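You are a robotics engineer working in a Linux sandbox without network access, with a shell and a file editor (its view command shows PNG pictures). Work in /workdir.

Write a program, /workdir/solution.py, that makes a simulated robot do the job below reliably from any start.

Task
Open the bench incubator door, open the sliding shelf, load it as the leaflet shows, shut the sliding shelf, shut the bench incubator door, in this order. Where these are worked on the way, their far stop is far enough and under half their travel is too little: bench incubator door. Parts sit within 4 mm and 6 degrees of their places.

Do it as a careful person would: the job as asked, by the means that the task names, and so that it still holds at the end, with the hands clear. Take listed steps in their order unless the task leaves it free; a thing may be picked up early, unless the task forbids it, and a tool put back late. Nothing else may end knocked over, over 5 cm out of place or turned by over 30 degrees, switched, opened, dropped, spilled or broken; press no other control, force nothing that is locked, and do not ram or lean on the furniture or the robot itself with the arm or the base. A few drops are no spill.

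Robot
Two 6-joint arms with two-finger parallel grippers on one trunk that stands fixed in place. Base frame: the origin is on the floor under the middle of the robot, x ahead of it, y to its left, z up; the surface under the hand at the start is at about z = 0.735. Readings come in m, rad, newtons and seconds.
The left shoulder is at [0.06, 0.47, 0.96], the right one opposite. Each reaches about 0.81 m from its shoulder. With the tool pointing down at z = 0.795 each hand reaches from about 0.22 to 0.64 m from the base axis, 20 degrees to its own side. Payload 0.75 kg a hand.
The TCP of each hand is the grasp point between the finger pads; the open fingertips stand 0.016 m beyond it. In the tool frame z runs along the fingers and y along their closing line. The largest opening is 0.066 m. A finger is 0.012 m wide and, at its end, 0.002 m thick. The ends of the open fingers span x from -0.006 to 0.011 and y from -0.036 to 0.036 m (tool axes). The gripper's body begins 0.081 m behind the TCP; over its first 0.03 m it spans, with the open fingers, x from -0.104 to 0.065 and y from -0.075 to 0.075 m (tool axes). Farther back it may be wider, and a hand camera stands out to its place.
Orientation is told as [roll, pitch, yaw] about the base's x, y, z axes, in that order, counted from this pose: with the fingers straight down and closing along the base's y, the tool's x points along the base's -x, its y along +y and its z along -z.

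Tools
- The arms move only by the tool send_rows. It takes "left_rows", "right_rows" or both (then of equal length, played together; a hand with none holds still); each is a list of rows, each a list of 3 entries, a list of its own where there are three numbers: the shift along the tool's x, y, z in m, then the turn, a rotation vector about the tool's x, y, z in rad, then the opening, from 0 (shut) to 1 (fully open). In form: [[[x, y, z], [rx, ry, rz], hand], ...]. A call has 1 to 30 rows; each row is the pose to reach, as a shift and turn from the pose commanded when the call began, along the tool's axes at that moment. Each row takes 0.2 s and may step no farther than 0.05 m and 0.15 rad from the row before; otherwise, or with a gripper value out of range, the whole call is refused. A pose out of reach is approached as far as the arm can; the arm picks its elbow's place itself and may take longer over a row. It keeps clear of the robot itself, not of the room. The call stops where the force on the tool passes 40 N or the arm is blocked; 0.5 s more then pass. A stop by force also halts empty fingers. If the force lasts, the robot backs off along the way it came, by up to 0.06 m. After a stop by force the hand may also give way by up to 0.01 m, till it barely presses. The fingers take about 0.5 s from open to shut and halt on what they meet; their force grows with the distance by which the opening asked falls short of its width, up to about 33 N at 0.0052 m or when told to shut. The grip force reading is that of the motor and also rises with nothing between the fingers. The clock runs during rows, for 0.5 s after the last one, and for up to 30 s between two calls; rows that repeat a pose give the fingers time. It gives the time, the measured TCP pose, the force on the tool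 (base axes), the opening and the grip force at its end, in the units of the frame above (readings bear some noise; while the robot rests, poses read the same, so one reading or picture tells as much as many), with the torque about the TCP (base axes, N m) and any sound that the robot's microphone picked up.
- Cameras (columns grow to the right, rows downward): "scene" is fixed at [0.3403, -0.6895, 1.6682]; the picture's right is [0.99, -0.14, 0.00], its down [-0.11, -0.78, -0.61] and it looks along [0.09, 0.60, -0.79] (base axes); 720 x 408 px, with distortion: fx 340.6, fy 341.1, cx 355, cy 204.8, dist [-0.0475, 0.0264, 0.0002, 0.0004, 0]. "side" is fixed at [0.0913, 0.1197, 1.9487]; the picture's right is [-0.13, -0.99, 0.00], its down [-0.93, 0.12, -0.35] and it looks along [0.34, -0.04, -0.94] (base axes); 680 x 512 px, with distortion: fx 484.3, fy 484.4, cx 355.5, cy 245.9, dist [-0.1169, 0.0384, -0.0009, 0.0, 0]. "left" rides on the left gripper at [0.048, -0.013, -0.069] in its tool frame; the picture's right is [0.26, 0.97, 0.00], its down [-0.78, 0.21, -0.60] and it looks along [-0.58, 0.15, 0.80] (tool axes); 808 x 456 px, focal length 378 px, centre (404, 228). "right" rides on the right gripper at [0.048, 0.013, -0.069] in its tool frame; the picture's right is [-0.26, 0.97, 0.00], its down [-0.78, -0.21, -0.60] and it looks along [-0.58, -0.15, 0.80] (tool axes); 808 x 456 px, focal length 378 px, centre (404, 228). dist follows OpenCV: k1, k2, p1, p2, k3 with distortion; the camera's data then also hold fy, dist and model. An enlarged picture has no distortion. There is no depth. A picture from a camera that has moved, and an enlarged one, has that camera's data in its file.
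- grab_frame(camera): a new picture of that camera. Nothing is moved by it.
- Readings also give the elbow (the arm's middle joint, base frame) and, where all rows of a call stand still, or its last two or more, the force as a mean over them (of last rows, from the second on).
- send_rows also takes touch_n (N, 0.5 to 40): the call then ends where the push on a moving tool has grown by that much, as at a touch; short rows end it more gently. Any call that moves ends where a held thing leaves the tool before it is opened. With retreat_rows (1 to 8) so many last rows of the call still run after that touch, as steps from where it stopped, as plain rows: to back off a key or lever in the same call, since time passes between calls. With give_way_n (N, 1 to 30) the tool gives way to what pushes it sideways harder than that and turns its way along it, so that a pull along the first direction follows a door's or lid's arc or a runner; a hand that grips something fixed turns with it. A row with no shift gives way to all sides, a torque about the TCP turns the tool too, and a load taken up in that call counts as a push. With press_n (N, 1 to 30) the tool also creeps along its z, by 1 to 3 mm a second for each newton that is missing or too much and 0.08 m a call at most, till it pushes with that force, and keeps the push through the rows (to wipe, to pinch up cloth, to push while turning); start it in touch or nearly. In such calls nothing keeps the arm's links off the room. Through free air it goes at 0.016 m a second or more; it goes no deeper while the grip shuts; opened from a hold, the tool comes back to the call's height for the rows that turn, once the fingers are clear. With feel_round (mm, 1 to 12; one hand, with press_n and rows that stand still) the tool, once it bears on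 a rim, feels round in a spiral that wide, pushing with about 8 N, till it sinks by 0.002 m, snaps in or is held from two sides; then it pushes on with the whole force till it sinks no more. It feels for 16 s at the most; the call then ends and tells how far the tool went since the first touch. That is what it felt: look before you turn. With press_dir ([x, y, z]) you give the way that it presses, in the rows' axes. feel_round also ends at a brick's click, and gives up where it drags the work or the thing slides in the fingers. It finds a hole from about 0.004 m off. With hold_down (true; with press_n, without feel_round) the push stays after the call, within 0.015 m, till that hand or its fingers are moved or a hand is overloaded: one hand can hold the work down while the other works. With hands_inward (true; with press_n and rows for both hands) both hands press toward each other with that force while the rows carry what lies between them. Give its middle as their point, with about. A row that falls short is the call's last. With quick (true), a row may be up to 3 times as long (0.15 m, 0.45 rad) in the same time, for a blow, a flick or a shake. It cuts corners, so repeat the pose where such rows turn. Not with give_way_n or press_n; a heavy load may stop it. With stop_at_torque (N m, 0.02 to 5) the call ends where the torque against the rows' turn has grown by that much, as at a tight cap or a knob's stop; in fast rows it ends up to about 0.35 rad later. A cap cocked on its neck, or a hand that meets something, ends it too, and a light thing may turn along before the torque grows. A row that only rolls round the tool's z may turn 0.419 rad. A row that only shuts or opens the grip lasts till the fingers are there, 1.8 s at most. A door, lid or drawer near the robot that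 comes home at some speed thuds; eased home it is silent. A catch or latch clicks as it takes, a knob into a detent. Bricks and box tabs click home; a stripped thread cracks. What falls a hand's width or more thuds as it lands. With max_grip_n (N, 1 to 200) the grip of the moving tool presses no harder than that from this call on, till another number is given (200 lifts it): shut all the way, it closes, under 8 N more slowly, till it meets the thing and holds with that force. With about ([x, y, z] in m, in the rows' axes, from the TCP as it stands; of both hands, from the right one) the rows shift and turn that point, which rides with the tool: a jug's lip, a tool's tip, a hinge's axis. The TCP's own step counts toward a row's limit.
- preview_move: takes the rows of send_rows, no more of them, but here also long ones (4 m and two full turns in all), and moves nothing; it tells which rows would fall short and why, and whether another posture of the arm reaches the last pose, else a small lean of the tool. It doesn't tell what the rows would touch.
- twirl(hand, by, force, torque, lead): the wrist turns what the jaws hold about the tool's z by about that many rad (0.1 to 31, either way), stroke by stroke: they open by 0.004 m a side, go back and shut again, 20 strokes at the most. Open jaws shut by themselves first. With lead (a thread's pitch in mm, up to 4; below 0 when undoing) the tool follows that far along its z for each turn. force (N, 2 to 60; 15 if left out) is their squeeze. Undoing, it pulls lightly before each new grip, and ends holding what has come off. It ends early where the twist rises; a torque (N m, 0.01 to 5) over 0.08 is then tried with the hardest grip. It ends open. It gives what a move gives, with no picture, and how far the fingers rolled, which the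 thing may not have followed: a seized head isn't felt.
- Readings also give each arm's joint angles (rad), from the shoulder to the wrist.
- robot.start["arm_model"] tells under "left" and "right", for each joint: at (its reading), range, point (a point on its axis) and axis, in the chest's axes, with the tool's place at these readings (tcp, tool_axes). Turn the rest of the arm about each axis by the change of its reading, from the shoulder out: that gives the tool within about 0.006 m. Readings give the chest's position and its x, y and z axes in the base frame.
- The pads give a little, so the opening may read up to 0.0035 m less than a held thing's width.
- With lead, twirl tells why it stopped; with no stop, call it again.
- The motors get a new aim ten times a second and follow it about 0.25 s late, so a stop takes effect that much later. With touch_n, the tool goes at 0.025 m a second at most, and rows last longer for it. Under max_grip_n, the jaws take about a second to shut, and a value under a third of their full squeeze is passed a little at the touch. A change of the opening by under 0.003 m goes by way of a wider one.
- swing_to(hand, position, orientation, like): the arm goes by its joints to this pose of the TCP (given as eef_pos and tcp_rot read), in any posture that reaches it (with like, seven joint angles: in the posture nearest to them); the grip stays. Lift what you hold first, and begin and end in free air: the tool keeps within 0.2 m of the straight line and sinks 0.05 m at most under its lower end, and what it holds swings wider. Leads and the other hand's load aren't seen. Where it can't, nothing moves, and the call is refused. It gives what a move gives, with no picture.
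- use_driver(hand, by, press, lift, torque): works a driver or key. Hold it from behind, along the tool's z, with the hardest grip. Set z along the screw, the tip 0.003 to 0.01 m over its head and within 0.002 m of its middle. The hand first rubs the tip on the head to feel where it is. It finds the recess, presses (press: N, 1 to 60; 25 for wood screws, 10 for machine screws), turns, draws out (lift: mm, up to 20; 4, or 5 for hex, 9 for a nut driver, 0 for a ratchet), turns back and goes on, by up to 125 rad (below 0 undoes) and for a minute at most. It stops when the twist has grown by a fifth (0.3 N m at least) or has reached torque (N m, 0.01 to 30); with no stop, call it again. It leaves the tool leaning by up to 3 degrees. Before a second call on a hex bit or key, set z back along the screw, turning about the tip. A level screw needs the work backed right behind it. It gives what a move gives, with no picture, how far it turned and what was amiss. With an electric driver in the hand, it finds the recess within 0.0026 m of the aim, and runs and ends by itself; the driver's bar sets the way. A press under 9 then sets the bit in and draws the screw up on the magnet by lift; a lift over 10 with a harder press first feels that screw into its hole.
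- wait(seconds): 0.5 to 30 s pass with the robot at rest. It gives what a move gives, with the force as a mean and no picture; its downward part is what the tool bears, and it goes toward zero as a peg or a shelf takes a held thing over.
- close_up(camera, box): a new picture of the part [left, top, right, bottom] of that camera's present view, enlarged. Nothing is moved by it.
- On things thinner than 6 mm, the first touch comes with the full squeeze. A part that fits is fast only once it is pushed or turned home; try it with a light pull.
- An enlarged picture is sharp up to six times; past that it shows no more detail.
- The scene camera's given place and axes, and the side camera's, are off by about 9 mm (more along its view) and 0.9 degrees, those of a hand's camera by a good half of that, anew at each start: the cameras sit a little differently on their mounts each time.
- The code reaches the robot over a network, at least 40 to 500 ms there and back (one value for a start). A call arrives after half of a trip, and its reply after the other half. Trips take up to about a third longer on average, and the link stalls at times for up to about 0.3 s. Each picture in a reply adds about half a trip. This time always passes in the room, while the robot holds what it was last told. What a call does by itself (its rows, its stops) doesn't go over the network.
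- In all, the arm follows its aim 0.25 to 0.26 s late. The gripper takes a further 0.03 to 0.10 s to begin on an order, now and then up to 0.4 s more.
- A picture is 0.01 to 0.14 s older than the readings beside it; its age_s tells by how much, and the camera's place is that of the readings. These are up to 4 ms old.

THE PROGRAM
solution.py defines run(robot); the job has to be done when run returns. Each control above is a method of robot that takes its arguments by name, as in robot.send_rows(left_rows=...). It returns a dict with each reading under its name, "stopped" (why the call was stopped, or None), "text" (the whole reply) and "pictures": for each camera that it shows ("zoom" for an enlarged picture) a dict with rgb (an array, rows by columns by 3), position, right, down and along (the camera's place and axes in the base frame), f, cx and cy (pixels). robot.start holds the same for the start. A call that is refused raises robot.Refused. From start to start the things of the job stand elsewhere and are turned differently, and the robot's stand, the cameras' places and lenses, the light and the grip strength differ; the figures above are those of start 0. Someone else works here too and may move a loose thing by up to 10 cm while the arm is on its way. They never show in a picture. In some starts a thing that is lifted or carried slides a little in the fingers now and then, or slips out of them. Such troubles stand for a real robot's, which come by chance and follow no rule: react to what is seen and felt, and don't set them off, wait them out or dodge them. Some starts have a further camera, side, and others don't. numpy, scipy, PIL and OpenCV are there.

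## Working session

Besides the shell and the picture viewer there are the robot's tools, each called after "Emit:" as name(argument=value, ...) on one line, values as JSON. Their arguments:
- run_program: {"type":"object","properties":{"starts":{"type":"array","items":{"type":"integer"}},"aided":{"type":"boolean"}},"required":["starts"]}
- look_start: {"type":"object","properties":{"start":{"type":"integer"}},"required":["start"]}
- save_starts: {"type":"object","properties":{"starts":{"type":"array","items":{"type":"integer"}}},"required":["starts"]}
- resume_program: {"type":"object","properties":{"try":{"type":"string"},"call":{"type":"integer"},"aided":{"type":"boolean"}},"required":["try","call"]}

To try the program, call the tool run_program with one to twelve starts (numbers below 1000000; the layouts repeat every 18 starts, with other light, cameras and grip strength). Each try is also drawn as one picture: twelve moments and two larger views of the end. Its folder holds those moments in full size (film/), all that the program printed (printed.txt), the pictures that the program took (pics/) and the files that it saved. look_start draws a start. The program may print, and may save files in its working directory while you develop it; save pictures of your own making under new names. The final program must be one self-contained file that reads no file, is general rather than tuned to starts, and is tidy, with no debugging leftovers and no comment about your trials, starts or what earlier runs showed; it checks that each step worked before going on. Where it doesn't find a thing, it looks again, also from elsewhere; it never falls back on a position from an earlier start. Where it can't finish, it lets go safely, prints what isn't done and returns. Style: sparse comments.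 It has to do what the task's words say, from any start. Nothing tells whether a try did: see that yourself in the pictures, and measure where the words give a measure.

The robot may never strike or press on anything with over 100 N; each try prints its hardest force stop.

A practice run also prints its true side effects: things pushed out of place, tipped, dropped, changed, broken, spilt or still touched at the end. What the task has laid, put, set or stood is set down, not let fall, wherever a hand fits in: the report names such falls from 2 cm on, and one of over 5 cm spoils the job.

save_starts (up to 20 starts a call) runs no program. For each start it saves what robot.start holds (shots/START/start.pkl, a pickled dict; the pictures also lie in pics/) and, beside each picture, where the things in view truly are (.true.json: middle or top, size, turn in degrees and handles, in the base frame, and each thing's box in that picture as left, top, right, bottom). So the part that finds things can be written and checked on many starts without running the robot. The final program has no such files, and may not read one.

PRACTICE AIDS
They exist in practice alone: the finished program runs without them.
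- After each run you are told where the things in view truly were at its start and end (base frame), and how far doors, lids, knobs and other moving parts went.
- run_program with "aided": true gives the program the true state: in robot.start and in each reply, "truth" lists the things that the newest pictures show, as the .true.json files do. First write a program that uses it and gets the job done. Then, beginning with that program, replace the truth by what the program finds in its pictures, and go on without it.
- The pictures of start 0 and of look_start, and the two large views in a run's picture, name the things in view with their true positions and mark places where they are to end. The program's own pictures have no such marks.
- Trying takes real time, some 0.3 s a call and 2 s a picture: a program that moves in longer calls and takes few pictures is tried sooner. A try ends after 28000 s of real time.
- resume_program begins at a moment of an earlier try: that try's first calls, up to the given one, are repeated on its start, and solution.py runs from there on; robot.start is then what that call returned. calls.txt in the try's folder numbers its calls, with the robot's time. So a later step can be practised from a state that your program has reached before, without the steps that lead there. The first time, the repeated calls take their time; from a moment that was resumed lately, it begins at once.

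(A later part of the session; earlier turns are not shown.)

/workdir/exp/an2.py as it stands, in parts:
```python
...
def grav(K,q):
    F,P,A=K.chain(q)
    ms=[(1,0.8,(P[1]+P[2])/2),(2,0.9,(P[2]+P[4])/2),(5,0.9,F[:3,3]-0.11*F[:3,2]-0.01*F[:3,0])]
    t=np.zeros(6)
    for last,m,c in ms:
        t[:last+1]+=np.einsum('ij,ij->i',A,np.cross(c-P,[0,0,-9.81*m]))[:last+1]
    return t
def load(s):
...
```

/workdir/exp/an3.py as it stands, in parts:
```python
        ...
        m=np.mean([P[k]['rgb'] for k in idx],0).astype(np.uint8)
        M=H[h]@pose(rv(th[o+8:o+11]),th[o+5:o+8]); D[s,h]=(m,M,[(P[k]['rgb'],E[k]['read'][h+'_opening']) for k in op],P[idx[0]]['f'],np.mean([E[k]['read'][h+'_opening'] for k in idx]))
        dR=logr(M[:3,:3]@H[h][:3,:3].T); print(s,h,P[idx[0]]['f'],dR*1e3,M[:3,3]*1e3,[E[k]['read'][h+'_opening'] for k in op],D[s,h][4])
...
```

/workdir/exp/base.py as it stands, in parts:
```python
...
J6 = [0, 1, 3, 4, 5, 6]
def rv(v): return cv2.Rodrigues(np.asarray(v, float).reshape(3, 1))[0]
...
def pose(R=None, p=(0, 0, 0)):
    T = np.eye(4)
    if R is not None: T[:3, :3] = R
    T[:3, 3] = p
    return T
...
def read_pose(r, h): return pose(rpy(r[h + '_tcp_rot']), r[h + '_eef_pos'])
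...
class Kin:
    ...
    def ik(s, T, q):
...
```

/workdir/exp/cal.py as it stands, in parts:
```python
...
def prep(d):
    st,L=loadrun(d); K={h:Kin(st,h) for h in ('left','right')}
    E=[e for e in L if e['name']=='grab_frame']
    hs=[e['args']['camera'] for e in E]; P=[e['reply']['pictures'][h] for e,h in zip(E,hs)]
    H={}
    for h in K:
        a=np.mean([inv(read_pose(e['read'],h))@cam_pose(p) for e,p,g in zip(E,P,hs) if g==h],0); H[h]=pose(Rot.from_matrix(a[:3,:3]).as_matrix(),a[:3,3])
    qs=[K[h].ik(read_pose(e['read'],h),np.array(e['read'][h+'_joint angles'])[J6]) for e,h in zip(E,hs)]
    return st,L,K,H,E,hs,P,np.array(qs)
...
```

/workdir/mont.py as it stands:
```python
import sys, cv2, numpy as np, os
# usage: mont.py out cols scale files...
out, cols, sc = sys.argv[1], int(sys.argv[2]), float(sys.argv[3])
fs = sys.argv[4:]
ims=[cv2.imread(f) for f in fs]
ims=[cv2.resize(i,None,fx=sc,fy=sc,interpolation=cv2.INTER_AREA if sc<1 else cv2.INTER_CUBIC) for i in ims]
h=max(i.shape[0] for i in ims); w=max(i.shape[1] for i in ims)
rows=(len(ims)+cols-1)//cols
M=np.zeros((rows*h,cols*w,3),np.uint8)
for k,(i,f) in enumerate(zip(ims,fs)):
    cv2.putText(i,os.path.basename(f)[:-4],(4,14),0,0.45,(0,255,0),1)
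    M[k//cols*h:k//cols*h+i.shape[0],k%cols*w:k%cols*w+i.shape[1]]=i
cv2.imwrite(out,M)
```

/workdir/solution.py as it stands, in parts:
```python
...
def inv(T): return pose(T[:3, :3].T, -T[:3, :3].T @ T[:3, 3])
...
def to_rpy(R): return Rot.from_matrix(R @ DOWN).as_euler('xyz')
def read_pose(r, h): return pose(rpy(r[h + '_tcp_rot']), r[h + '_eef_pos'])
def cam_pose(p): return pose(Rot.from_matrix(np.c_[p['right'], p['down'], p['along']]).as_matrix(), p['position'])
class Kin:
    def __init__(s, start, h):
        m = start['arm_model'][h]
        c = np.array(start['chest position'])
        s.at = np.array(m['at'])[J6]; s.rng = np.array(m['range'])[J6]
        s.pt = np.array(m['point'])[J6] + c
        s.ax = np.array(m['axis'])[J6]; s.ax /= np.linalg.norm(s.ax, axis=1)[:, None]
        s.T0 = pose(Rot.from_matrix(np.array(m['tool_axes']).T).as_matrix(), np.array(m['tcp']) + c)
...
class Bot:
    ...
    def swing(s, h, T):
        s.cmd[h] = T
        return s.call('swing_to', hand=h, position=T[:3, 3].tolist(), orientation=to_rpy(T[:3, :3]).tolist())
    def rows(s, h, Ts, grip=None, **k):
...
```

```bash
cd /workdir/exp
python3 - <<'E'
from an2 import *
import glob
ims=[]
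for d in sorted(glob.glob('../runs/005*')):
    st,L=pickle.load(open(d+'/log.pkl','rb'))
    for h in ('left','right'):
        K=Kin(st,h); R=[]
        for p,e in zip(L,L[1:]):
            if e['name']=='send_rows' and h+'_rows' in e['args'] and len(e['args'][h+'_rows'])>3:
                q=K.ik(read_pose(e['reply'],h),np.array(e['reply'][h+'_joint angles'])[J6]); qc=K.ik(e['cmd'][h],q)
                r=e['args'][h+'_rows'][-3]; qp=K.ik(p['cmd'][h]@pose(rv(r[1]),r[0]),q)
                if qp is not None: R.append((q-qc,qc-qp,grav(K,q)))
        R=np.array(R); o=[]
        for j in range(6):
            ok=np.abs(R[:,1,j])>0.012; s=np.sign(R[ok,1,j]); g=R[ok,2,j]; A=np.c_[g,-s,-s*np.abs(g)] if j in (1,2) else np.c_[g*(j>0)*(j<5),-s]
            c=np.linalg.lstsq(A,R[ok,0,j]*1e3,rcond=None)[0]; o.append(f'{c.round(1)}~{np.std(A@c-R[ok,0,j]*1e3):.1f}')
        print(d[-7:],h[0],*o)
E
```

```text
start13 l [0.  4.3]~4.7 [3.2 5.1 2.1]~3.0 [  1.8  56.8 -12. ]~3.9 [14.9  2. ]~2.1 [-1.9  5. ]~2.7 [0.  4.8]~4.5
start13 r [0.  3.6]~5.1 [3.  8.5 1.4]~6.1 [  2.4 -27.    8.5]~11.2 [13.3  3.2]~3.1 [0.3 4.5]~7.4 [0.  2.5]~5.9
_start2 l [0.  3.3]~1.7 [ 2.7 27.9 -1.9]~12.2 [ 2.  15.4 -1.5]~4.1 [12.6  2.6]~2.1 [1.6 4.2]~2.9 [0.  4.8]~3.6
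_start2 r [0.  3.2]~2.9 [3.  6.6 2. ]~3.8 [ 2.3 35.4 -5.6]~6.7 [11.3  1.9]~3.0 [-1.2  6.6]~4.7 [0.  2.9]~3.3
_start4 l [0.  2.5]~3.1 [ 2.9 10.5  1.5]~5.1 [  2.1 -34.2  10.5]~5.8 [7.3 2.9]~2.7 [-3.3  6. ]~3.7 [0.  2.3]~4.0
_start4 r [0.  3.1]~4.8 [2.7 8.2 1.7]~6.0 [ 2.2 45.2 -8.7]~10.9 [9.9 3. ]~4.5 [4.4 4.3]~5.8 [0.  3.5]~5.9
```

```bash
cd /workdir; mkdir -p src; cat > src/a_arm.py <<'E'
"""Load a bench incubator as its leaflet shows, with two soft arms and their hand cameras."""
import itertools

import cv2
import numpy as np
from scipy import ndimage, sparse
from scipy.spatial.transform import Rotation

DOWN = np.diag([-1.0, 1.0, -1.0])
SPAN = 0.066
TIP = 0.0164
PAD = 0.0033


class GiveUp(Exception):
    """The job cannot go on."""


class Retry(Exception):
    """A step went wrong in a way that a fresh attempt can mend."""


# ---------------------------------------------------------------- geometry

def turn(vector):
    return cv2.Rodrigues(np.asarray(vector, float).reshape(3, 1))[0]


def rotvec(matrix):
    return Rotation.from_matrix(matrix).as_rotvec()


def about(axis, angles):
    angles = np.asarray(angles, float)
    i, j = (axis + 1) % 3, (axis + 2) % 3
    out = np.zeros(angles.shape + (3, 3))
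    out[..., axis, axis] = 1
    out[..., i, i] = out[..., j, j] = np.cos(angles)
    out[..., j, i] = np.sin(angles)
    out[..., i, j] = -np.sin(angles)
    return out


def pose(rotation, place=(0, 0, 0)):
    out = np.zeros(np.shape(rotation)[:-2] + (4, 4))
    out[..., :3, :3], out[..., :3, 3], out[..., 3, 3] = rotation, place, 1
    return out


def flat(x=0.0, y=0.0, z=0.0, yaw=0.0):
    return pose(about(2, yaw), (x, y, z))


def twist(six):
    return pose(turn(six[3:]), six[:3])


def inverse(frame):
    return np.linalg.inv(frame)


def carry(frame, points):
    return np.asarray(points, float) @ frame[:3, :3].T + frame[:3, 3]


def yaw_of(frame):
    return np.arctan2(frame[1, 0], frame[0, 0])


def wrap(angle, period=2 * np.pi):
    return (angle + period / 2) % period - period / 2


def norm(vectors):
    return np.linalg.norm(vectors, axis=-1)


def unit(vectors):
    return vectors / (norm(vectors)[..., None] + 1e-12)


def between(first, last, count):
    spin = rotvec(last[:3, :3] @ first[:3, :3].T)
    return np.array([pose(turn(spin * t) @ first[:3, :3], first[:3, 3] * (1 - t) + last[:3, 3] * t)
                     for t in np.linspace(0, 1, count)])


# ---------------------------------------------------------------- arms

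class Link:
    """The robot together with its latest readings."""

    def __init__(self, robot):
        self.robot = robot
        self.readings = robot.start

    def call(self, name, **arguments):
        reply = getattr(self.robot, name)(**arguments)
        if "time_s" in reply:
            self.readings = reply
        return reply


class Arm:
    """One arm, steered in true joint angles: the readings plus the calibrated offsets."""

    def __init__(self, link, name):
        self.link, self.name = link, name
        self.side = 1 if name == "left" else -1
        start = link.robot.start
        model = start["arm_model"][name]
        points = np.array(model["point"])
        upper = points[3] - points[1]
        self.shoulder = points[1] + start["chest position"]
        self.upper, self.fore = norm(upper), norm(points[5] - points[3])
        self.hand = norm(model["tcp"] - points[5])
        self.crook = np.arccos(upper[2] / self.upper) - model["at"][1]
        self.limits = np.array(model["range"])[[0, 1, 3, 4, 5, 6]] + [0.17, -0.17]
        self.offsets = np.zeros(6)
        self.mount = inverse(self.read_pose()) @ given_camera(start["pictures"][name])
        self.ordered = None
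        self.opening = SPAN
        self.heading = np.zeros(6)
        self.learned = np.zeros((2, 6))

    def frames(self, q):
        """Tool pose, a point on each joint's axis, and the axes."""
        q = np.asarray(q, float)
        waist = about(2, q[..., 0])
        fore = waist @ about(1, q[..., 1] + q[..., 2])
        rolled = fore @ about(2, q[..., 3])
        tool = rolled @ about(1, q[..., 4]) @ about(2, q[..., 5])
        elbow = self.shoulder + self.upper * (waist @ about(1, q[..., 1] + self.crook))[..., 2]
        wrist = elbow + self.fore * fore[..., 2]
        shoulder = np.broadcast_to(self.shoulder, elbow.shape)
        points = np.stack([shoulder, shoulder, elbow, wrist, wrist, wrist], -2)
        axes = np.stack([waist[..., 2], waist[..., 1], waist[..., 1],
                         fore[..., 2], rolled[..., 1], tool[..., 2]], -2)
        return pose(tool, wrist + self.hand * tool[..., 2]), points, axes

    def forward(self, q):
        return self.frames(q)[0]

    def angles(self, tool):
        tool = np.asarray(tool)
        reach = tool[..., :3, 3] - self.hand * tool[..., :3, 2] - self.shoulder
        cosine = (norm(reach) ** 2 - self.upper ** 2 - self.fore ** 2) / (2 * self.upper * self.fore)
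        bend = np.arccos(np.clip(cosine, -1, 1))
        waist = np.arctan2(reach[..., 1], reach[..., 0])
        lean = (np.arctan2(norm(reach[..., :2]), reach[..., 2])
                - np.arctan2(self.fore * np.sin(bend), self.upper + self.fore * np.cos(bend)))
        rest = np.swapaxes(about(2, waist) @ about(1, lean + bend), -1, -2) @ tool[..., :3, :3]
        return np.stack([waist, lean - self.crook, bend + self.crook,
                         np.arctan2(rest[..., 1, 2], rest[..., 0, 2]),
                         np.arccos(np.clip(rest[..., 2, 2], -1, 1)),
                         np.arctan2(rest[..., 2, 1], -rest[..., 2, 0])], -1)

    def allows(self, q):
        inside = (q > self.limits[:, 0]) & (q < self.limits[:, 1])
        return inside.all(-1) & (q[..., 2] - self.crook > 0.33) & (q[..., 4] > 0.25)

    def read_pose(self):
        readings = self.link.readings
        rotation = Rotation.from_euler("xyz", readings[self.name + "_tcp_rot"]).as_matrix() @ DOWN
        return pose(rotation, readings[self.name + "_eef_pos"])

    @property
    def q(self):
        return self.angles(self.read_pose()) + self.offsets

    @property
    def tool(self):
        return self.forward(self.q)

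    @property
    def gap(self):
        return self.link.readings[self.name + "_opening"]

    def order_for(self, q, heading):
        """The pose to command so that sag and friction leave the joints at q."""
        tool, points, axes = self.frames(q)
        weights = ((2, 7.8, (points[1] + points[2]) / 2), (3, 8.8, (points[2] + points[3]) / 2),
                   (5, 8.8, carry(tool, [-0.01, 0, -0.11])))
        torque = np.zeros(6)
        for joints, weight, place in weights:
            torque[:joints] += (axes * np.cross(place - points, [0, 0, -weight])).sum(1)[:joints]
        sag = torque * [0, 0.003, 0.0022, 0.011, 0, 0]
        friction = np.abs(torque) * [0, 0.0016, 0, 0, 0, 0] + [0.0037, 0.008, 0.009, 0.0027, 0.004, 0.0035]
        learned = self.learned[0] * (1 - heading) / 2 + self.learned[1] * (1 + heading) / 2
        return self.forward(q - self.offsets - sag + friction * heading + learned)

    def resync(self):
        """Make the commanded pose known again, where the arm stands."""
        self.heading = np.zeros(6)
        order = self.order_for(self.q, self.heading)
        angles = Rotation.from_matrix(order[:3, :3] @ DOWN).as_euler("xyz")
        self.link.call("swing_to", hand=self.name, position=order[:3, 3].tolist(), orientation=angles.tolist())
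        self.ordered = order

    def play(self, path, **options):
        """Send one row for each set of joint angles."""
        if self.ordered is None:
            self.resync()
        orders, last = [self.ordered], self.q
        for q in path:
            self.heading = np.clip(self.heading + (q - last) / 0.0005, -1, 1)
            order, last = self.order_for(q, self.heading), q
            step = inverse(orders[-1]) @ order
            count = int(max(norm(step[:3, 3]) / 0.048, norm(rotvec(step[:3, :3])) / 0.145))
            orders.extend(between(orders[-1], order, count + 2)[1:])
        for first in range(1, len(orders), 30):
            self.send(orders[first:first + 30], **options)

    def send(self, orders, **options):
        steps = inverse(self.ordered) @ np.array(orders)
        rows = [[step[:3, 3].tolist(), rotvec(step[:3, :3]).tolist(), self.opening / SPAN] for step in steps]
        reply = self.link.call("send_rows", **{self.name + "_rows": rows}, **options)
        self.ordered = None if reply["stopped"] else orders[-1]
        if reply["stopped"]:
            raise Retry(f"the {self.name} arm was stopped: {reply['stopped']}")

    def follow(self, corners, pace=0.035, **options):
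        """Go through joint angles, easing in and out; pace is the longest step of a row."""
        corners = np.vstack([self.q, corners])
        steps = np.diff(corners, axis=0)
        sizes = np.maximum(norm(steps * [0.5, 0.4, 0.3, 0.2, 0.2, 0]), 0.27 * np.abs(steps[:, 0] - steps[:, 5]))
        along = np.r_[0, np.cumsum(sizes + 1e-9)]
        for count in itertools.count(2):
            row = np.arange(count)
            speeds = np.minimum(pace, np.minimum(0.008 * (row + 1) ** 1.3, 0.0012 * (count - row) ** 2))
            if speeds.sum() >= along[-1]:
                break
        marks = np.cumsum(speeds) / speeds.sum() * along[-1]
        self.play(np.stack([np.interp(marks, along, joint) for joint in corners.T], 1), **options)

    def line(self, goal, pace=0.02, **options):
        self.follow(self.angles(between(self.tool, goal, 9)[1:]), pace, **options)

    def settle(self, goal, within=0.0006, tries=5):
        """Creep onto a pose in free air, learning what each joint lags by."""
        wanted = self.angles(goal)
        for attempt in range(tries + 1):
            error = wanted - self.q
            self.learned += np.clip(error, -0.006, 0.006) * [self.heading < -0.5, self.heading > 0.5]
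            self.learned = np.clip(self.learned, -0.012, 0.012)
            miss = inverse(goal) @ self.tool
            if attempt == tries or max(norm(miss[:3, 3]), 0.1 * norm(rotvec(miss[:3, :3]))) < within:
                return norm(miss[:3, 3])
            self.play([wanted])

    def grip(self, opening, **options):
        if self.ordered is None:
            self.resync()
        self.opening = float(np.clip(opening, 0, SPAN))
        self.send([self.ordered], **options)

    def look(self):
        return Shot(self, self.link.call("grab_frame", camera=self.name)["pictures"][self.name])


def given_camera(picture):
    axes = np.stack([picture["right"], picture["down"], picture["along"]], 1)
    return pose(Rotation.from_matrix(axes).as_matrix(), picture["position"])


E
cat > src/z_dev.py <<'E'


import pickle, time, traceback
_run = run
_DBG = []
def dbg(*a):
    with open('dbg.txt', 'a') as f, np.printoptions(precision=2, suppress=True, linewidth=200):
        print(f'[{len(_DBG)} p{sum(bool(e["reply"]["pictures"]) for e in _DBG) - 1}]', *a, file=f)
def _strip(r):
    r = dict(r); r['pictures'] = {c: {a: b for a, b in p.items() if a != 'rgb'} for c, p in r.get('pictures', {}).items()}
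    return r
class _Spy:
    def __init__(s, robot):
        s._r = robot; s.start = robot.start; s.Refused = robot.Refused; s.last = _strip(robot.start)
    def __getattr__(s, name):
        def f(**k):
            try: r = getattr(s._r, name)(**k)
            except s.Refused as e:
                _DBG.append(dict(name=name, args=k, reply={'pictures': {}}, read=s.last)); dbg('REFUSED', name, e); raise
            if 'time_s' in r: s.last = _strip(r)
            _DBG.append(dict(name=name, args=k, reply=_strip(r), read=s.last))
            odd = [l for l in r['text'].split('\n') if not l.startswith(('time_s', 'left_', 'right_', 'chest', 'left joints', 'right joints', 'taken')) and 'times; it has' not in l]
            if odd: dbg('REPLY', odd)
            return r
        return f
def run(robot):
    try: _run(_Spy(robot))
    except Exception:
        dbg(traceback.format_exc()); raise
    finally:
        dbg('cpu', time.process_time())
        pickle.dump((robot.start, _DBG), open('log.pkl', 'wb'))
E
cat > exp/mkcal.py <<'E'
from cal import *
for s,d6 in ((2,(-26.8,30.2)),(4,(12.4,6.5)),(13,(4.3,-29.4))):
    th=pickle.load(open(f'cal{s}.pkl','rb'))[0]; D=pickle.load(open('fing.pkl','rb')); out={}
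    for h,o,sg,d in (('left',0,-1,d6[0]),('right',11,1,d6[1])):
        out[h]=(np.r_[th[o:o+5]*[sg,1,1,sg,1],d*1e-3],pose(rv([0,0,-d*1e-3]))@D[s,h][1])
    pickle.dump(out,open(f'/workdir/exp/off{s}.pkl','wb'))
E
(cd exp; python3 mkcal.py)
cat > exp/e3.py <<'E'
class Shot:
    def __init__(s, a, p): pass
def aim(arm, target, dist, yaw, tilt):
    R = about(2, yaw) @ about(1, tilt) @ DOWN
    C = pose(R) @ arm.mount
    return pose(R, np.array(target) - carry(C, unit(np.array([0, -0.35, 1.])) * dist))
def run(robot):
    link = Link(robot); cal = pickle.load(open('/workdir/exp/off4.pkl', 'rb'))
    L, R = Arm(link, 'left'), Arm(link, 'right')
    for a in (L, R): a.offsets, a.mount = cal[a.name]
    def go(a, T, line=False, st=True):
        if not a.allows(a.angles(T)): dbg('not allowed', T[:3, 3], a.angles(T)); return
        a.line(T) if line else a.follow(a.angles(T))
        e = (a.tool - T)[:3, 3] * 1e3; eq = (a.angles(T) - a.q) * 1e3; h = a.heading.copy(); n = len(_DBG)
        if st: dbg('err', e, eq, h, round(a.settle(T) * 1e3, 2), len(_DBG) - n)
    go(L, flat(0.3, 0.3, 1.05) @ pose(DOWN)); go(R, flat(0.3, -0.3, 1.05) @ pose(DOWN))
    for a, t, d, views in ((L, (.383, .086, .755), .2, ((-.5, .2), (-1.5, 0), (1, .2))), (L, (.324, .285, .78), .15, ((0, .2), (1.5, -.2), (-1.5, .3))),
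                    (R, (.329, -.396, .75), .13, ((0, .2), (1.5, -.2))), (R, (.411, -.348, .74), .13, ((0, .2), (1, -.3))), (R, (.505, -.228, .74), .2, ((0, .2), (.3, -.3), (2.7, 0)))):
        for yaw, tilt in views:
            go(a, aim(a, t, d, yaw, tilt)); a.look()
    go(R, flat(0.3, -0.45, 1.05) @ pose(DOWN)); go(L, flat(0.35, 0.25, 1.02) @ pose(DOWN))
    def hold(ang, up=0): return flat(0.506, -0.12, 0, np.radians(ang)) @ flat(-0.043, 0.31, 0.915 + up) @ pose(DOWN)
    L.opening = 0.03
    go(L, hold(0, 0.06)); L.look(); go(L, hold(0), True); L.look(); L.grip(0); dbg(L.gap)
    def arc(a, f, t):
        a.follow(a.angles([hold(x) for x in np.linspace(f, t, 10)]), 0.012)
        dbg('door', t, (inverse(hold(t)) @ a.tool)[:3, 3] * 1e3, link.readings[a.name + '_wrist_force'], a.gap)
        r = link.call('grab_frame', camera='scene'); dbg([x['now'] for x in r['truth'] if 'now' in x])
    for f, t in ((0, 3), (3, 10), (10, 55)): arc(L, f, t)
    L.grip(0.03); go(L, hold(55, 0.08), True); go(L, flat(0.3, 0.4, 1.05) @ pose(DOWN))
    R.opening = 0.04
    go(R, hold(55, 0.08)); R.look(); go(R, hold(55), True); R.grip(0); dbg(R.gap)
    for f, t in ((55, 70), (70, 76), (76, 80), (80, 85), (85, 105)): arc(R, f, t)
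    R.grip(0.03); go(R, hold(105, 0.08), True); go(R, flat(0.35, -0.4, 1.05) @ pose(DOWN))
    L.opening = SPAN
    for yaw, tilt, d in ((0, -.5, .25), (-.7, -.5, .2), (.4, -.6, .2)):
        go(L, aim(L, (.524, .081, .841), d, yaw, tilt)); L.look()
E
cat src/a_arm.py exp/e3.py src/z_dev.py > solution.py
```

```text
(no output)
```

Emit:
run_program(starts=[4], aided=true)

```text
start 4: the program crashed; ended at 220 s after 143 calls; force stops 1, the hardest at 40 N; side effects: bi door is still touched; picture: runs/006_start4/film.png
truly, at the start (base frame, m): bench incubator door middle [0.498, 0.061, 0.871], turned to 0.0 degrees (shut 0.0, open 150.0); sliding shelf middle [0.628, 0.047, 0.824], slid to 0.0 (shut 0.0, open 0.235); orange-capped flask middle [0.328, 0.451, 0.772], turned -90.0 degrees; blue-capped flask middle [0.324, 0.371, 0.772], turned -94.0 degrees; orange-capped flask middle [0.324, 0.285, 0.772], turned -88.0 degrees; blue-capped flask middle [0.452, 0.455, 0.772], turned -92.0 degrees; blue-capped flask middle [0.45, 0.372, 0.772], turned 99.0 degrees; orange-capped flask middle [0.449, 0.295, 0.772], turned -93.0 degrees; dish carrier middle [0.505, -0.228, 0.752], turned 42.0 degrees; small culture dish middle [0.352, -0.025, 0.741], turned -68.0 degrees; small culture dish middle [0.411, -0.348, 0.741], turned -27.0 degrees; small culture dish middle [0.288, -0.282, 0.741], turned -40.0 degrees; small culture dish middle [0.486, -0.395, 0.741], turned 15.0 degrees; wick pan middle [0.383, 0.086, 0.747], turned -58.0 degrees; temperature logger middle [0.329, -0.396, 0.745], turned -68.0 degrees
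truly, at the end (base frame, m): bench incubator door middle [0.326, -0.099, 0.871], turned to 80.7 degrees (shut 0.0, open 150.0); sliding shelf middle [0.628, 0.047, 0.824], slid to 0.0 (shut 0.0, open 0.235); deck of the sliding shelf top [0.632, 0.05, 0.823], turned -90.0 degrees; orange-capped flask middle [0.328, 0.451, 0.772], turned -90.0 degrees; blue-capped flask middle [0.324, 0.371, 0.772], turned -94.0 degrees; orange-capped flask middle [0.324, 0.285, 0.772], turned -88.0 degrees; blue-capped flask middle [0.452, 0.455, 0.772], turned -92.0 degrees; blue-capped flask middle [0.45, 0.372, 0.772], turned 99.0 degrees; orange-capped flask middle [0.449, 0.295, 0.772], turned -93.0 degrees; dish carrier middle [0.505, -0.228, 0.752], turned 42.0 degrees; small culture dish middle [0.352, -0.025, 0.741], turned -68.0 degrees; small culture dish middle [0.394, -0.268, 0.741], turned -15.0 degrees; small culture dish middle [0.288, -0.282, 0.741], turned -40.0 degrees; small culture dish middle [0.486, -0.395, 0.741], turned 15.0 degrees; wick pan middle [0.383, 0.086, 0.747], turned -58.0 degrees; temperature logger middle [0.329, -0.396, 0.745], turned -68.0 degrees
truly, parts that move: bench incubator door turns from 0 (shut) to 150 (open) degrees: 0 at the start, 0 to 80.7 on the way, 80.7 at the end; sliding shelf slides from 0 (shut) to 235 (open) mm: 0 at the start, 0 to 0 on the way, 0 at the end; light switch rocker turns from -7 (shut) to 7 (open) degrees: 7 at the start, 7 to 7 on the way, 7 at the end
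Traceback (most recent call last):
  File "solution.py", line 329, in run
    try: _run(_Spy(robot))
         ~~~~^^^^^^^^^^^^^
  File "solution.py", line 298, in run
    for f, t in ((55, 70), (70, 76), (76, 80), (80, 85), (85, 105)): arc(R, f, t)
                                                                     ~~~^^^^^^^^^
  File "solution.py", line 291, in arc
    a.follow(a.angles([hold(x) for x in np.linspace(f, t, 10)]), 0.012)
    ~~~~~~~~^^^^^^^^^^^^^^^^^^^^^^^^^^^^^^^^^^^^^^^^^^^^^^^^^^^^^^^^^^^
  File "solution.py", line 234, in follow
    self.play(np.stack([np.interp(marks, along, joint) for joint in corners.T], 1), **options)
    ~~~~~~~~~^^^^^^^^^^^^^^^^^^^^^^^^^^^^^^^^^^^^^^^^^^^^^^^^^^^^^^^^^^^^^^^^^^^^^^^^^^^^^^^^^
  File "solution.py", line 212, in play
    self.send(orders[first:first + 30], **options)
    ~~~~~~~~~^^^^^^^^^^^^^^^^^^^^^^^^^^^^^^^^^^^^^
  File "solution.py", line 220, in send
    raise Retry(f"the {self.name} arm was stopped: {reply['stopped']}")
<run_path>.Retry: the right arm was stopped: stopped in row 5 (right hand): the force on the tool passed its limit at 40 N (the readings are from after the stop); the commanded pose is now the measured one
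```

```bash
cd /workdir; cat runs/006*/dbg.txt | tr -s ' '
```

```text
[1 p-1] REPLY ['head pan, tilt: [0.091, 0.953]']
[2 p-1] REPLY ['head pan, tilt: [0.091, 0.953]']
[2 p-1] err [-0.23 -0.31 -0.22] [ 2.88 2.55 -3.25 -2.33 4.61 -0. ] [ 1. -1. 1. -1. -1. 1.] 0.44 0
[3 p-1] REPLY ['head pan, tilt: [0.091, 0.953]']
[4 p-1] REPLY ['head pan, tilt: [0.091, 0.953]']
[5 p-1] REPLY ['head pan, tilt: [0.091, 0.953]']
[6 p-1] REPLY ['head pan, tilt: [0.091, 0.953]']
[7 p-1] REPLY ['head pan, tilt: [0.091, 0.953]']
[8 p-1] REPLY ['head pan, tilt: [0.091, 0.953]']
[9 p-1] REPLY ['head pan, tilt: [0.091, 0.953]']
[9 p-1] err [-0.58 -0.09 -0.2 ] [-1.56 0.84 -1.48 0.98 -0.64 -0.62] [-1. -1. 1. -1. -1. -1.] 0.7 5
[10 p-1] REPLY ['head pan, tilt: [0.091, 0.953]']
[11 p-1] REPLY ['head pan, tilt: [0.091, 0.953]']
[12 p-1] REPLY ['head pan, tilt: [0.091, 0.953]']
[13 p-1] REPLY ['head pan, tilt: [0.091, 0.953]']
[14 p-1] REPLY ['head pan, tilt: [0.091, 0.953]']
[15 p-1] REPLY ['head pan, tilt: [0.091, 0.953]']
[15 p-1] err [-0.22 -3.04 7.87] [ 2.64 10.32 9.04 4.14 -4.53 14.7 ] [-1. 1. -1. -1. 1. 1.] 6.25 5
[17 p0] REPLY ['head pan, tilt: [0.091, 0.953]']
[18 p0] REPLY ['head pan, tilt: [0.091, 0.953]']
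[19 p0] REPLY ['head pan, tilt: [0.091, 0.953]']
[19 p0] err [-1.94 2.8 -2.58] [ 0.06 -1.15 -7.27 -2.06 -5.29 -8.11] [-1. -1. 1. 1. -1. 1.] 0.33 2
[21 p1] REPLY ['head pan, tilt: [0.091, 0.953]']
[22 p1] REPLY ['head pan, tilt: [0.091, 0.953]']
[23 p1] REPLY ['head pan, tilt: [0.091, 0.953]']
[24 p1] REPLY ['head pan, tilt: [0.091, 0.953]']
[25 p1] REPLY ['head pan, tilt: [0.091, 0.953]']
[26 p1] REPLY ['head pan, tilt: [0.091, 0.953]']
[26 p1] err [ 6.05 4.74 -7.15] [-14.57 -13.67 -1.07 -0.72 10.21 -0.16] [ 1. 1. -1. -1. -1. -1.] 3.5 5
[28 p2] REPLY ['head pan, tilt: [0.091, 0.953]']
[29 p2] REPLY ['head pan, tilt: [0.091, 0.953]']
[29 p2] err [ 1.89 -1.27 -1.77] [ -0.54 -11.07 9.41 1.86 -0.82 3.34] [ 1. -1. 1. 1. -1. 1.] 0.25 1
[31 p3] REPLY ['head pan, tilt: [0.091, 0.953]']
[32 p3] REPLY ['head pan, tilt: [0.091, 0.953]']
[33 p3] REPLY ['head pan, tilt: [0.091, 0.953]']
[34 p3] REPLY ['head pan, tilt: [0.091, 0.953]']
[35 p3] REPLY ['head pan, tilt: [0.091, 0.953]']
[36 p3] REPLY ['head pan, tilt: [0.091, 0.953]']
[36 p3] err [-0.68 0.48 0.31] [-1.12 2.54 -2.28 2.87 -0.61 -9.68] [-1. -1. 1. 1. -1. -1.] 0.64 5
[38 p4] REPLY ['head pan, tilt: [0.091, 0.953]']
[39 p4] REPLY ['head pan, tilt: [0.091, 0.953]']
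[40 p4] REPLY ['head pan, tilt: [0.091, 0.953]']
[41 p4] REPLY ['head pan, tilt: [0.091, 0.953]']
[42 p4] REPLY ['head pan, tilt: [0.091, 0.953]']
[43 p4] REPLY ['head pan, tilt: [0.091, 0.953]']
[43 p4] err [-0.47 -0.47 -1.41] [ 1.67 -2.9 -1.28 0.17 3.83 5.44] [-1. 1. -1. 1. 1. 1.] 0.82 5
[45 p5] REPLY ['head pan, tilt: [0.091, 0.953]']
[46 p5] REPLY ['head pan, tilt: [0.091, 0.953]']
[47 p5] REPLY ['head pan, tilt: [0.091, 0.953]']
[48 p5] REPLY ['head pan, tilt: [0.091, 0.953]']
[49 p5] REPLY ['head pan, tilt: [0.091, 0.953]']
[50 p5] REPLY ['head pan, tilt: [0.091, 0.953]']
[50 p5] err [ 1.53 -1.66 -1.02] [ 7.62 -2.36 -0.19 -2.62 7.83 2.14] [-1. 1. 1. 1. -1. -1.] 1.39 5
[52 p6] REPLY ['head pan, tilt: [0.091, 0.953]']
[53 p6] REPLY ['head pan, tilt: [0.091, 0.953]']
[54 p6] REPLY ['head pan, tilt: [0.091, 0.953]']
[54 p6] err [0.94 0.14 1.63] [ -1.98 6.29 -0.21 4.31 1.52 -15.49] [-1. -1. 1. 1. -1. -1.] 0.51 2
[56 p7] REPLY ['head pan, tilt: [0.091, 0.953]']
[57 p7] REPLY ['head pan, tilt: [0.091, 0.953]']
[58 p7] REPLY ['head pan, tilt: [0.091, 0.953]']
[59 p7] REPLY ['head pan, tilt: [0.091, 0.953]']
[60 p7] REPLY ['head pan, tilt: [0.091, 0.953]']
[61 p7] REPLY ['head pan, tilt: [0.091, 0.953]']
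[61 p7] err [0.87 0.98 1.77] [ -5.78 2.84 3.32 9.22 -2.85 -11.12] [ 1. 1. -1. -1. 1. 1.] 0.47 5
[63 p8] REPLY ['head pan, tilt: [0.091, 0.953]']
[64 p8] REPLY ['head pan, tilt: [0.091, 0.953]']
[65 p8] REPLY ['head pan, tilt: [0.091, 0.953]']
[66 p8] REPLY ['head pan, tilt: [0.091, 0.953]']
[67 p8] REPLY ['head pan, tilt: [0.091, 0.953]']
[68 p8] REPLY ['head pan, tilt: [0.091, 0.953]']
[68 p8] err [ 0.8 0.2 -0.7] [ 1.07 -5.79 7.63 3. -8.06 -11.46] [-1. -1. 1. 1. -1. -1.] 1.41 5
[70 p9] REPLY ['head pan, tilt: [0.091, 0.953]']
[71 p9] REPLY ['head pan, tilt: [0.091, 0.953]']
[71 p9] err [-0.25 -0.6 -1.27] [ 0.04 4.1 -11.59 2.02 10.66 2. ] [ 1. 1. -1. -1. 1. 1.] 0.52 1
[73 p10] REPLY ['head pan, tilt: [0.091, 0.953]']
[74 p10] REPLY ['head pan, tilt: [0.091, 0.953]']
[75 p10] REPLY ['head pan, tilt: [0.091, 0.953]']
[76 p10] REPLY ['head pan, tilt: [0.091, 0.953]']
[77 p10] REPLY ['head pan, tilt: [0.091, 0.953]']
[78 p10] REPLY ['head pan, tilt: [0.091, 0.953]']
[78 p10] err [0.02 0.81 0.25] [-3.3 -2.73 6.49 5.54 -9.08 1.45] [ 1. -1. 1. -1. -1. -1.] 0.56 5
[80 p11] REPLY ['head pan, tilt: [0.091, 0.953]']
[81 p11] REPLY ['head pan, tilt: [0.091, 0.953]']
[82 p11] REPLY ['head pan, tilt: [0.091, 0.953]']
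[83 p11] REPLY ['head pan, tilt: [0.091, 0.953]']
[84 p11] REPLY ['head pan, tilt: [0.091, 0.953]']
[85 p11] REPLY ['head pan, tilt: [0.091, 0.953]']
[85 p11] err [-0.32 0.29 -0.84] [ 0.6 0.54 -3.97 -3.79 5.03 -0.18] [-1. 1. -1. 1. 1. -1.] 1.79 5
[87 p12] REPLY ['head pan, tilt: [0.091, 0.953]']
[88 p12] REPLY ['head pan, tilt: [0.091, 0.953]']
[89 p12] REPLY ['head pan, tilt: [0.091, 0.953]']
[90 p12] REPLY ['head pan, tilt: [0.091, 0.953]']
[91 p12] REPLY ['head pan, tilt: [0.091, 0.953]']
[92 p12] REPLY ['head pan, tilt: [0.091, 0.953]']
[92 p12] err [-0.58 1.03 -0.38] [-3.79 -2.41 0.65 -0.82 -4.22 -2.17] [-1. -1. 1. -1. 1. 1.] 1.1 5
[93 p12] REPLY ['head pan, tilt: [0.091, 0.953]']
[94 p12] REPLY ['head pan, tilt: [0.091, 0.953]']
[95 p12] REPLY ['head pan, tilt: [0.091, 0.953]']
[95 p12] err [ 0.48 1.84 -1.2 ] [-3.39 0.08 -4.13 -2.67 1.33 -7.44] [ 1. -1. -1. -1. 1. -1.] 0.49 2
[96 p12] REPLY ['head pan, tilt: [0.091, 0.953]']
[97 p12] REPLY ['head pan, tilt: [0.091, 0.953]']
[97 p12] err [0.6 0.64 0.63] [-2.07 -2.3 5.88 0.75 -6.11 -1.43] [ 1. 1. -1. 1. 1. 1.] 0.53 1
[99 p13] REPLY ['head pan, tilt: [0.091, 0.953]']
[100 p13] REPLY ['head pan, tilt: [0.091, 0.953]']
[101 p13] REPLY ['head pan, tilt: [0.091, 0.953]']
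[102 p13] REPLY ['head pan, tilt: [0.091, 0.953]']
[103 p13] REPLY ['head pan, tilt: [0.091, 0.953]']
[104 p13] REPLY ['head pan, tilt: [0.091, 0.953]']
[104 p13] err [-0.15 0.79 0.04] [-0.66 5.1 -8.48 -1.21 7.7 -2.86] [-0.04 1. 1. 1. -1. 1. ] 0.31 5
[106 p14] REPLY ['head pan, tilt: [0.091, 0.953]']
[106 p14] 0.0117
[107 p14] REPLY ['head pan, tilt: [0.091, 0.953]']
[107 p14] door 3 [ 1.07 -0.92 0.38] [20.4, -14.2, -1.1] 0.0117
[108 p15] [3.3, 0.0]
[109 p15] REPLY ['head pan, tilt: [0.091, 0.953]']
[109 p15] door 10 [ 1.83 -1.6 0.39] [18.1, -16.1, 0.1] 0.0117
[110 p16] [10.4, 0.0]
[111 p16] REPLY ['head pan, tilt: [0.091, 0.953]']
[111 p16] door 55 [ 1.72 -3.16 0.69] [-6.2, 19.5, -0.5] 0.0117
[112 p17] [55.0, 0.0]
[113 p17] REPLY ['head pan, tilt: [0.091, 0.953]']
[114 p17] REPLY ['head pan, tilt: [0.091, 0.953]']
[115 p17] REPLY ['head pan, tilt: [0.091, 0.953]']
[116 p17] REPLY ['head pan, tilt: [0.091, 0.953]']
[117 p17] REPLY ['head pan, tilt: [0.091, 0.953]']
[118 p17] REPLY ['head pan, tilt: [0.091, 0.953]']
[119 p17] REPLY ['head pan, tilt: [0.091, 0.953]']
[119 p17] err [-0.55 -1.93 1.27] [ 2.75 -4.05 10.69 -0.63 -4. 0.06] [-1. -1. -1. 0.16 1. 1. ] 0.63 5
[120 p17] REPLY ['head pan, tilt: [0.091, 0.953]']
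[121 p17] REPLY ['head pan, tilt: [0.091, 0.953]']
[122 p17] REPLY ['head pan, tilt: [0.091, 0.953]']
[123 p17] REPLY ['head pan, tilt: [0.091, 0.953]']
[124 p17] REPLY ['head pan, tilt: [0.091, 0.953]']
[125 p17] REPLY ['head pan, tilt: [0.091, 0.953]']
[125 p17] err [-0.83 -0.78 0.17] [ 1.65 3.09 -2. 2.85 0.64 4. ] [ 1. -1. 1. -1. 1. 1.] 1.15 5
[126 p17] REPLY ['head pan, tilt: [0.091, 0.953]']
[127 p17] REPLY ['head pan, tilt: [0.091, 0.953]']
[128 p17] REPLY ['head pan, tilt: [0.091, 0.953]']
[129 p17] REPLY ['head pan, tilt: [0.091, 0.953]']
[130 p17] REPLY ['head pan, tilt: [0.091, 0.953]']
[131 p17] REPLY ['head pan, tilt: [0.091, 0.953]']
[131 p17] err [-0.54 -0.54 -1.02] [ -1.93 5.55 -13.07 3.32 9.14 -2.06] [ 1. 1. -1. 0.04 1. 1. ] 1.37 5
[133 p18] REPLY ['head pan, tilt: [0.091, 0.953]']
[134 p18] REPLY ['head pan, tilt: [0.091, 0.953]']
[135 p18] REPLY ['head pan, tilt: [0.091, 0.953]']
[135 p18] err [1.05 0.09 1.39] [ 1.96 -4.39 12.42 -0.26 -12.49 -0.08] [ 1. 1. 1. 0.85 -1. 1. ] 0.51 2
[136 p18] REPLY ['head pan, tilt: [0.091, 0.953]']
[136 p18] 0.0118
[137 p18] REPLY ['head pan, tilt: [0.091, 0.953]']
[137 p18] door 70 [ 0.7 -2.89 0.78] [6.7, 17.7, 0.8] 0.0118
[138 p19] [70.1, 0.0]
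[139 p19] REPLY ['head pan, tilt: [0.091, 0.953]']
[139 p19] door 76 [ 1.63 -2.82 0.89] [6.9, 17.4, 0.2] 0.0118
[140 p20] [76.2, 0.0]
[141 p20] REPLY ['head pan, tilt: [0.091, 0.953]']
[141 p20] door 80 [-2.31 -2.5 0.79] [9.9, 26.1, 0.8] 0.0118
[142 p21] [79.4, 0.0]
[143 p21] REPLY ['head pan, tilt: [0.091, 0.953]', 'stops so far: 1, the hardest at 40 N', 'stopped in row 5 (right hand): the force on the tool passed its limit at 40 N (the readings are from after the stop); the commanded pose is now the measured one']
[143 p21] Traceback (most recent call last):
 File "solution.py", line 329, in run
 try: _run(_Spy(robot))
 ~~~~^^^^^^^^^^^^^
 File "solution.py", line 298, in run
 for f, t in ((55, 70), (70, 76), (76, 80), (80, 85), (85, 105)): arc(R, f, t)
 ~~~^^^^^^^^^
 File "solution.py", line 291, in arc
 a.follow(a.angles([hold(x) for x in np.linspace(f, t, 10)]), 0.012)
 ~~~~~~~~^^^^^^^^^^^^^^^^^^^^^^^^^^^^^^^^^^^^^^^^^^^^^^^^^^^^^^^^^^^
 File "solution.py", line 234, in follow
 self.play(np.stack([np.interp(marks, along, joint) for joint in corners.T], 1), **options)
 ~~~~~~~~~^^^^^^^^^^^^^^^^^^^^^^^^^^^^^^^^^^^^^^^^^^^^^^^^^^^^^^^^^^^^^^^^^^^^^^^^^^^^^^^^^
 File "solution.py", line 212, in play
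 self.send(orders[first:first + 30], **options)
 ~~~~~~~~~^^^^^^^^^^^^^^^^^^^^^^^^^^^^^^^^^^^^^
 File "solution.py", line 220, in send
 raise Retry(f"the {self.name} arm was stopped: {reply['stopped']}")
<run_path>.Retry: the right arm was stopped: stopped in row 5 (right hand): the force on the tool passed its limit at 40 N (the readings are from after the stop); the commanded pose is now the measured one

[143 p21] cpu 1.631280495
```

```bash
cd /workdir; sed -i "s/'taken'))/'taken', 'head pan', 'stops so far'))/" src/z_dev.py
P=($(ls runs/006*/pics/*.png | grep -v 000_)); python3 mont.py v/a.png 3 0.8 ${P[@]:0:12}; python3 mont.py v/b.png 3 0.8 ${P[14]} ${P[18]} ${P[21]}
```

```text
(no output)
```

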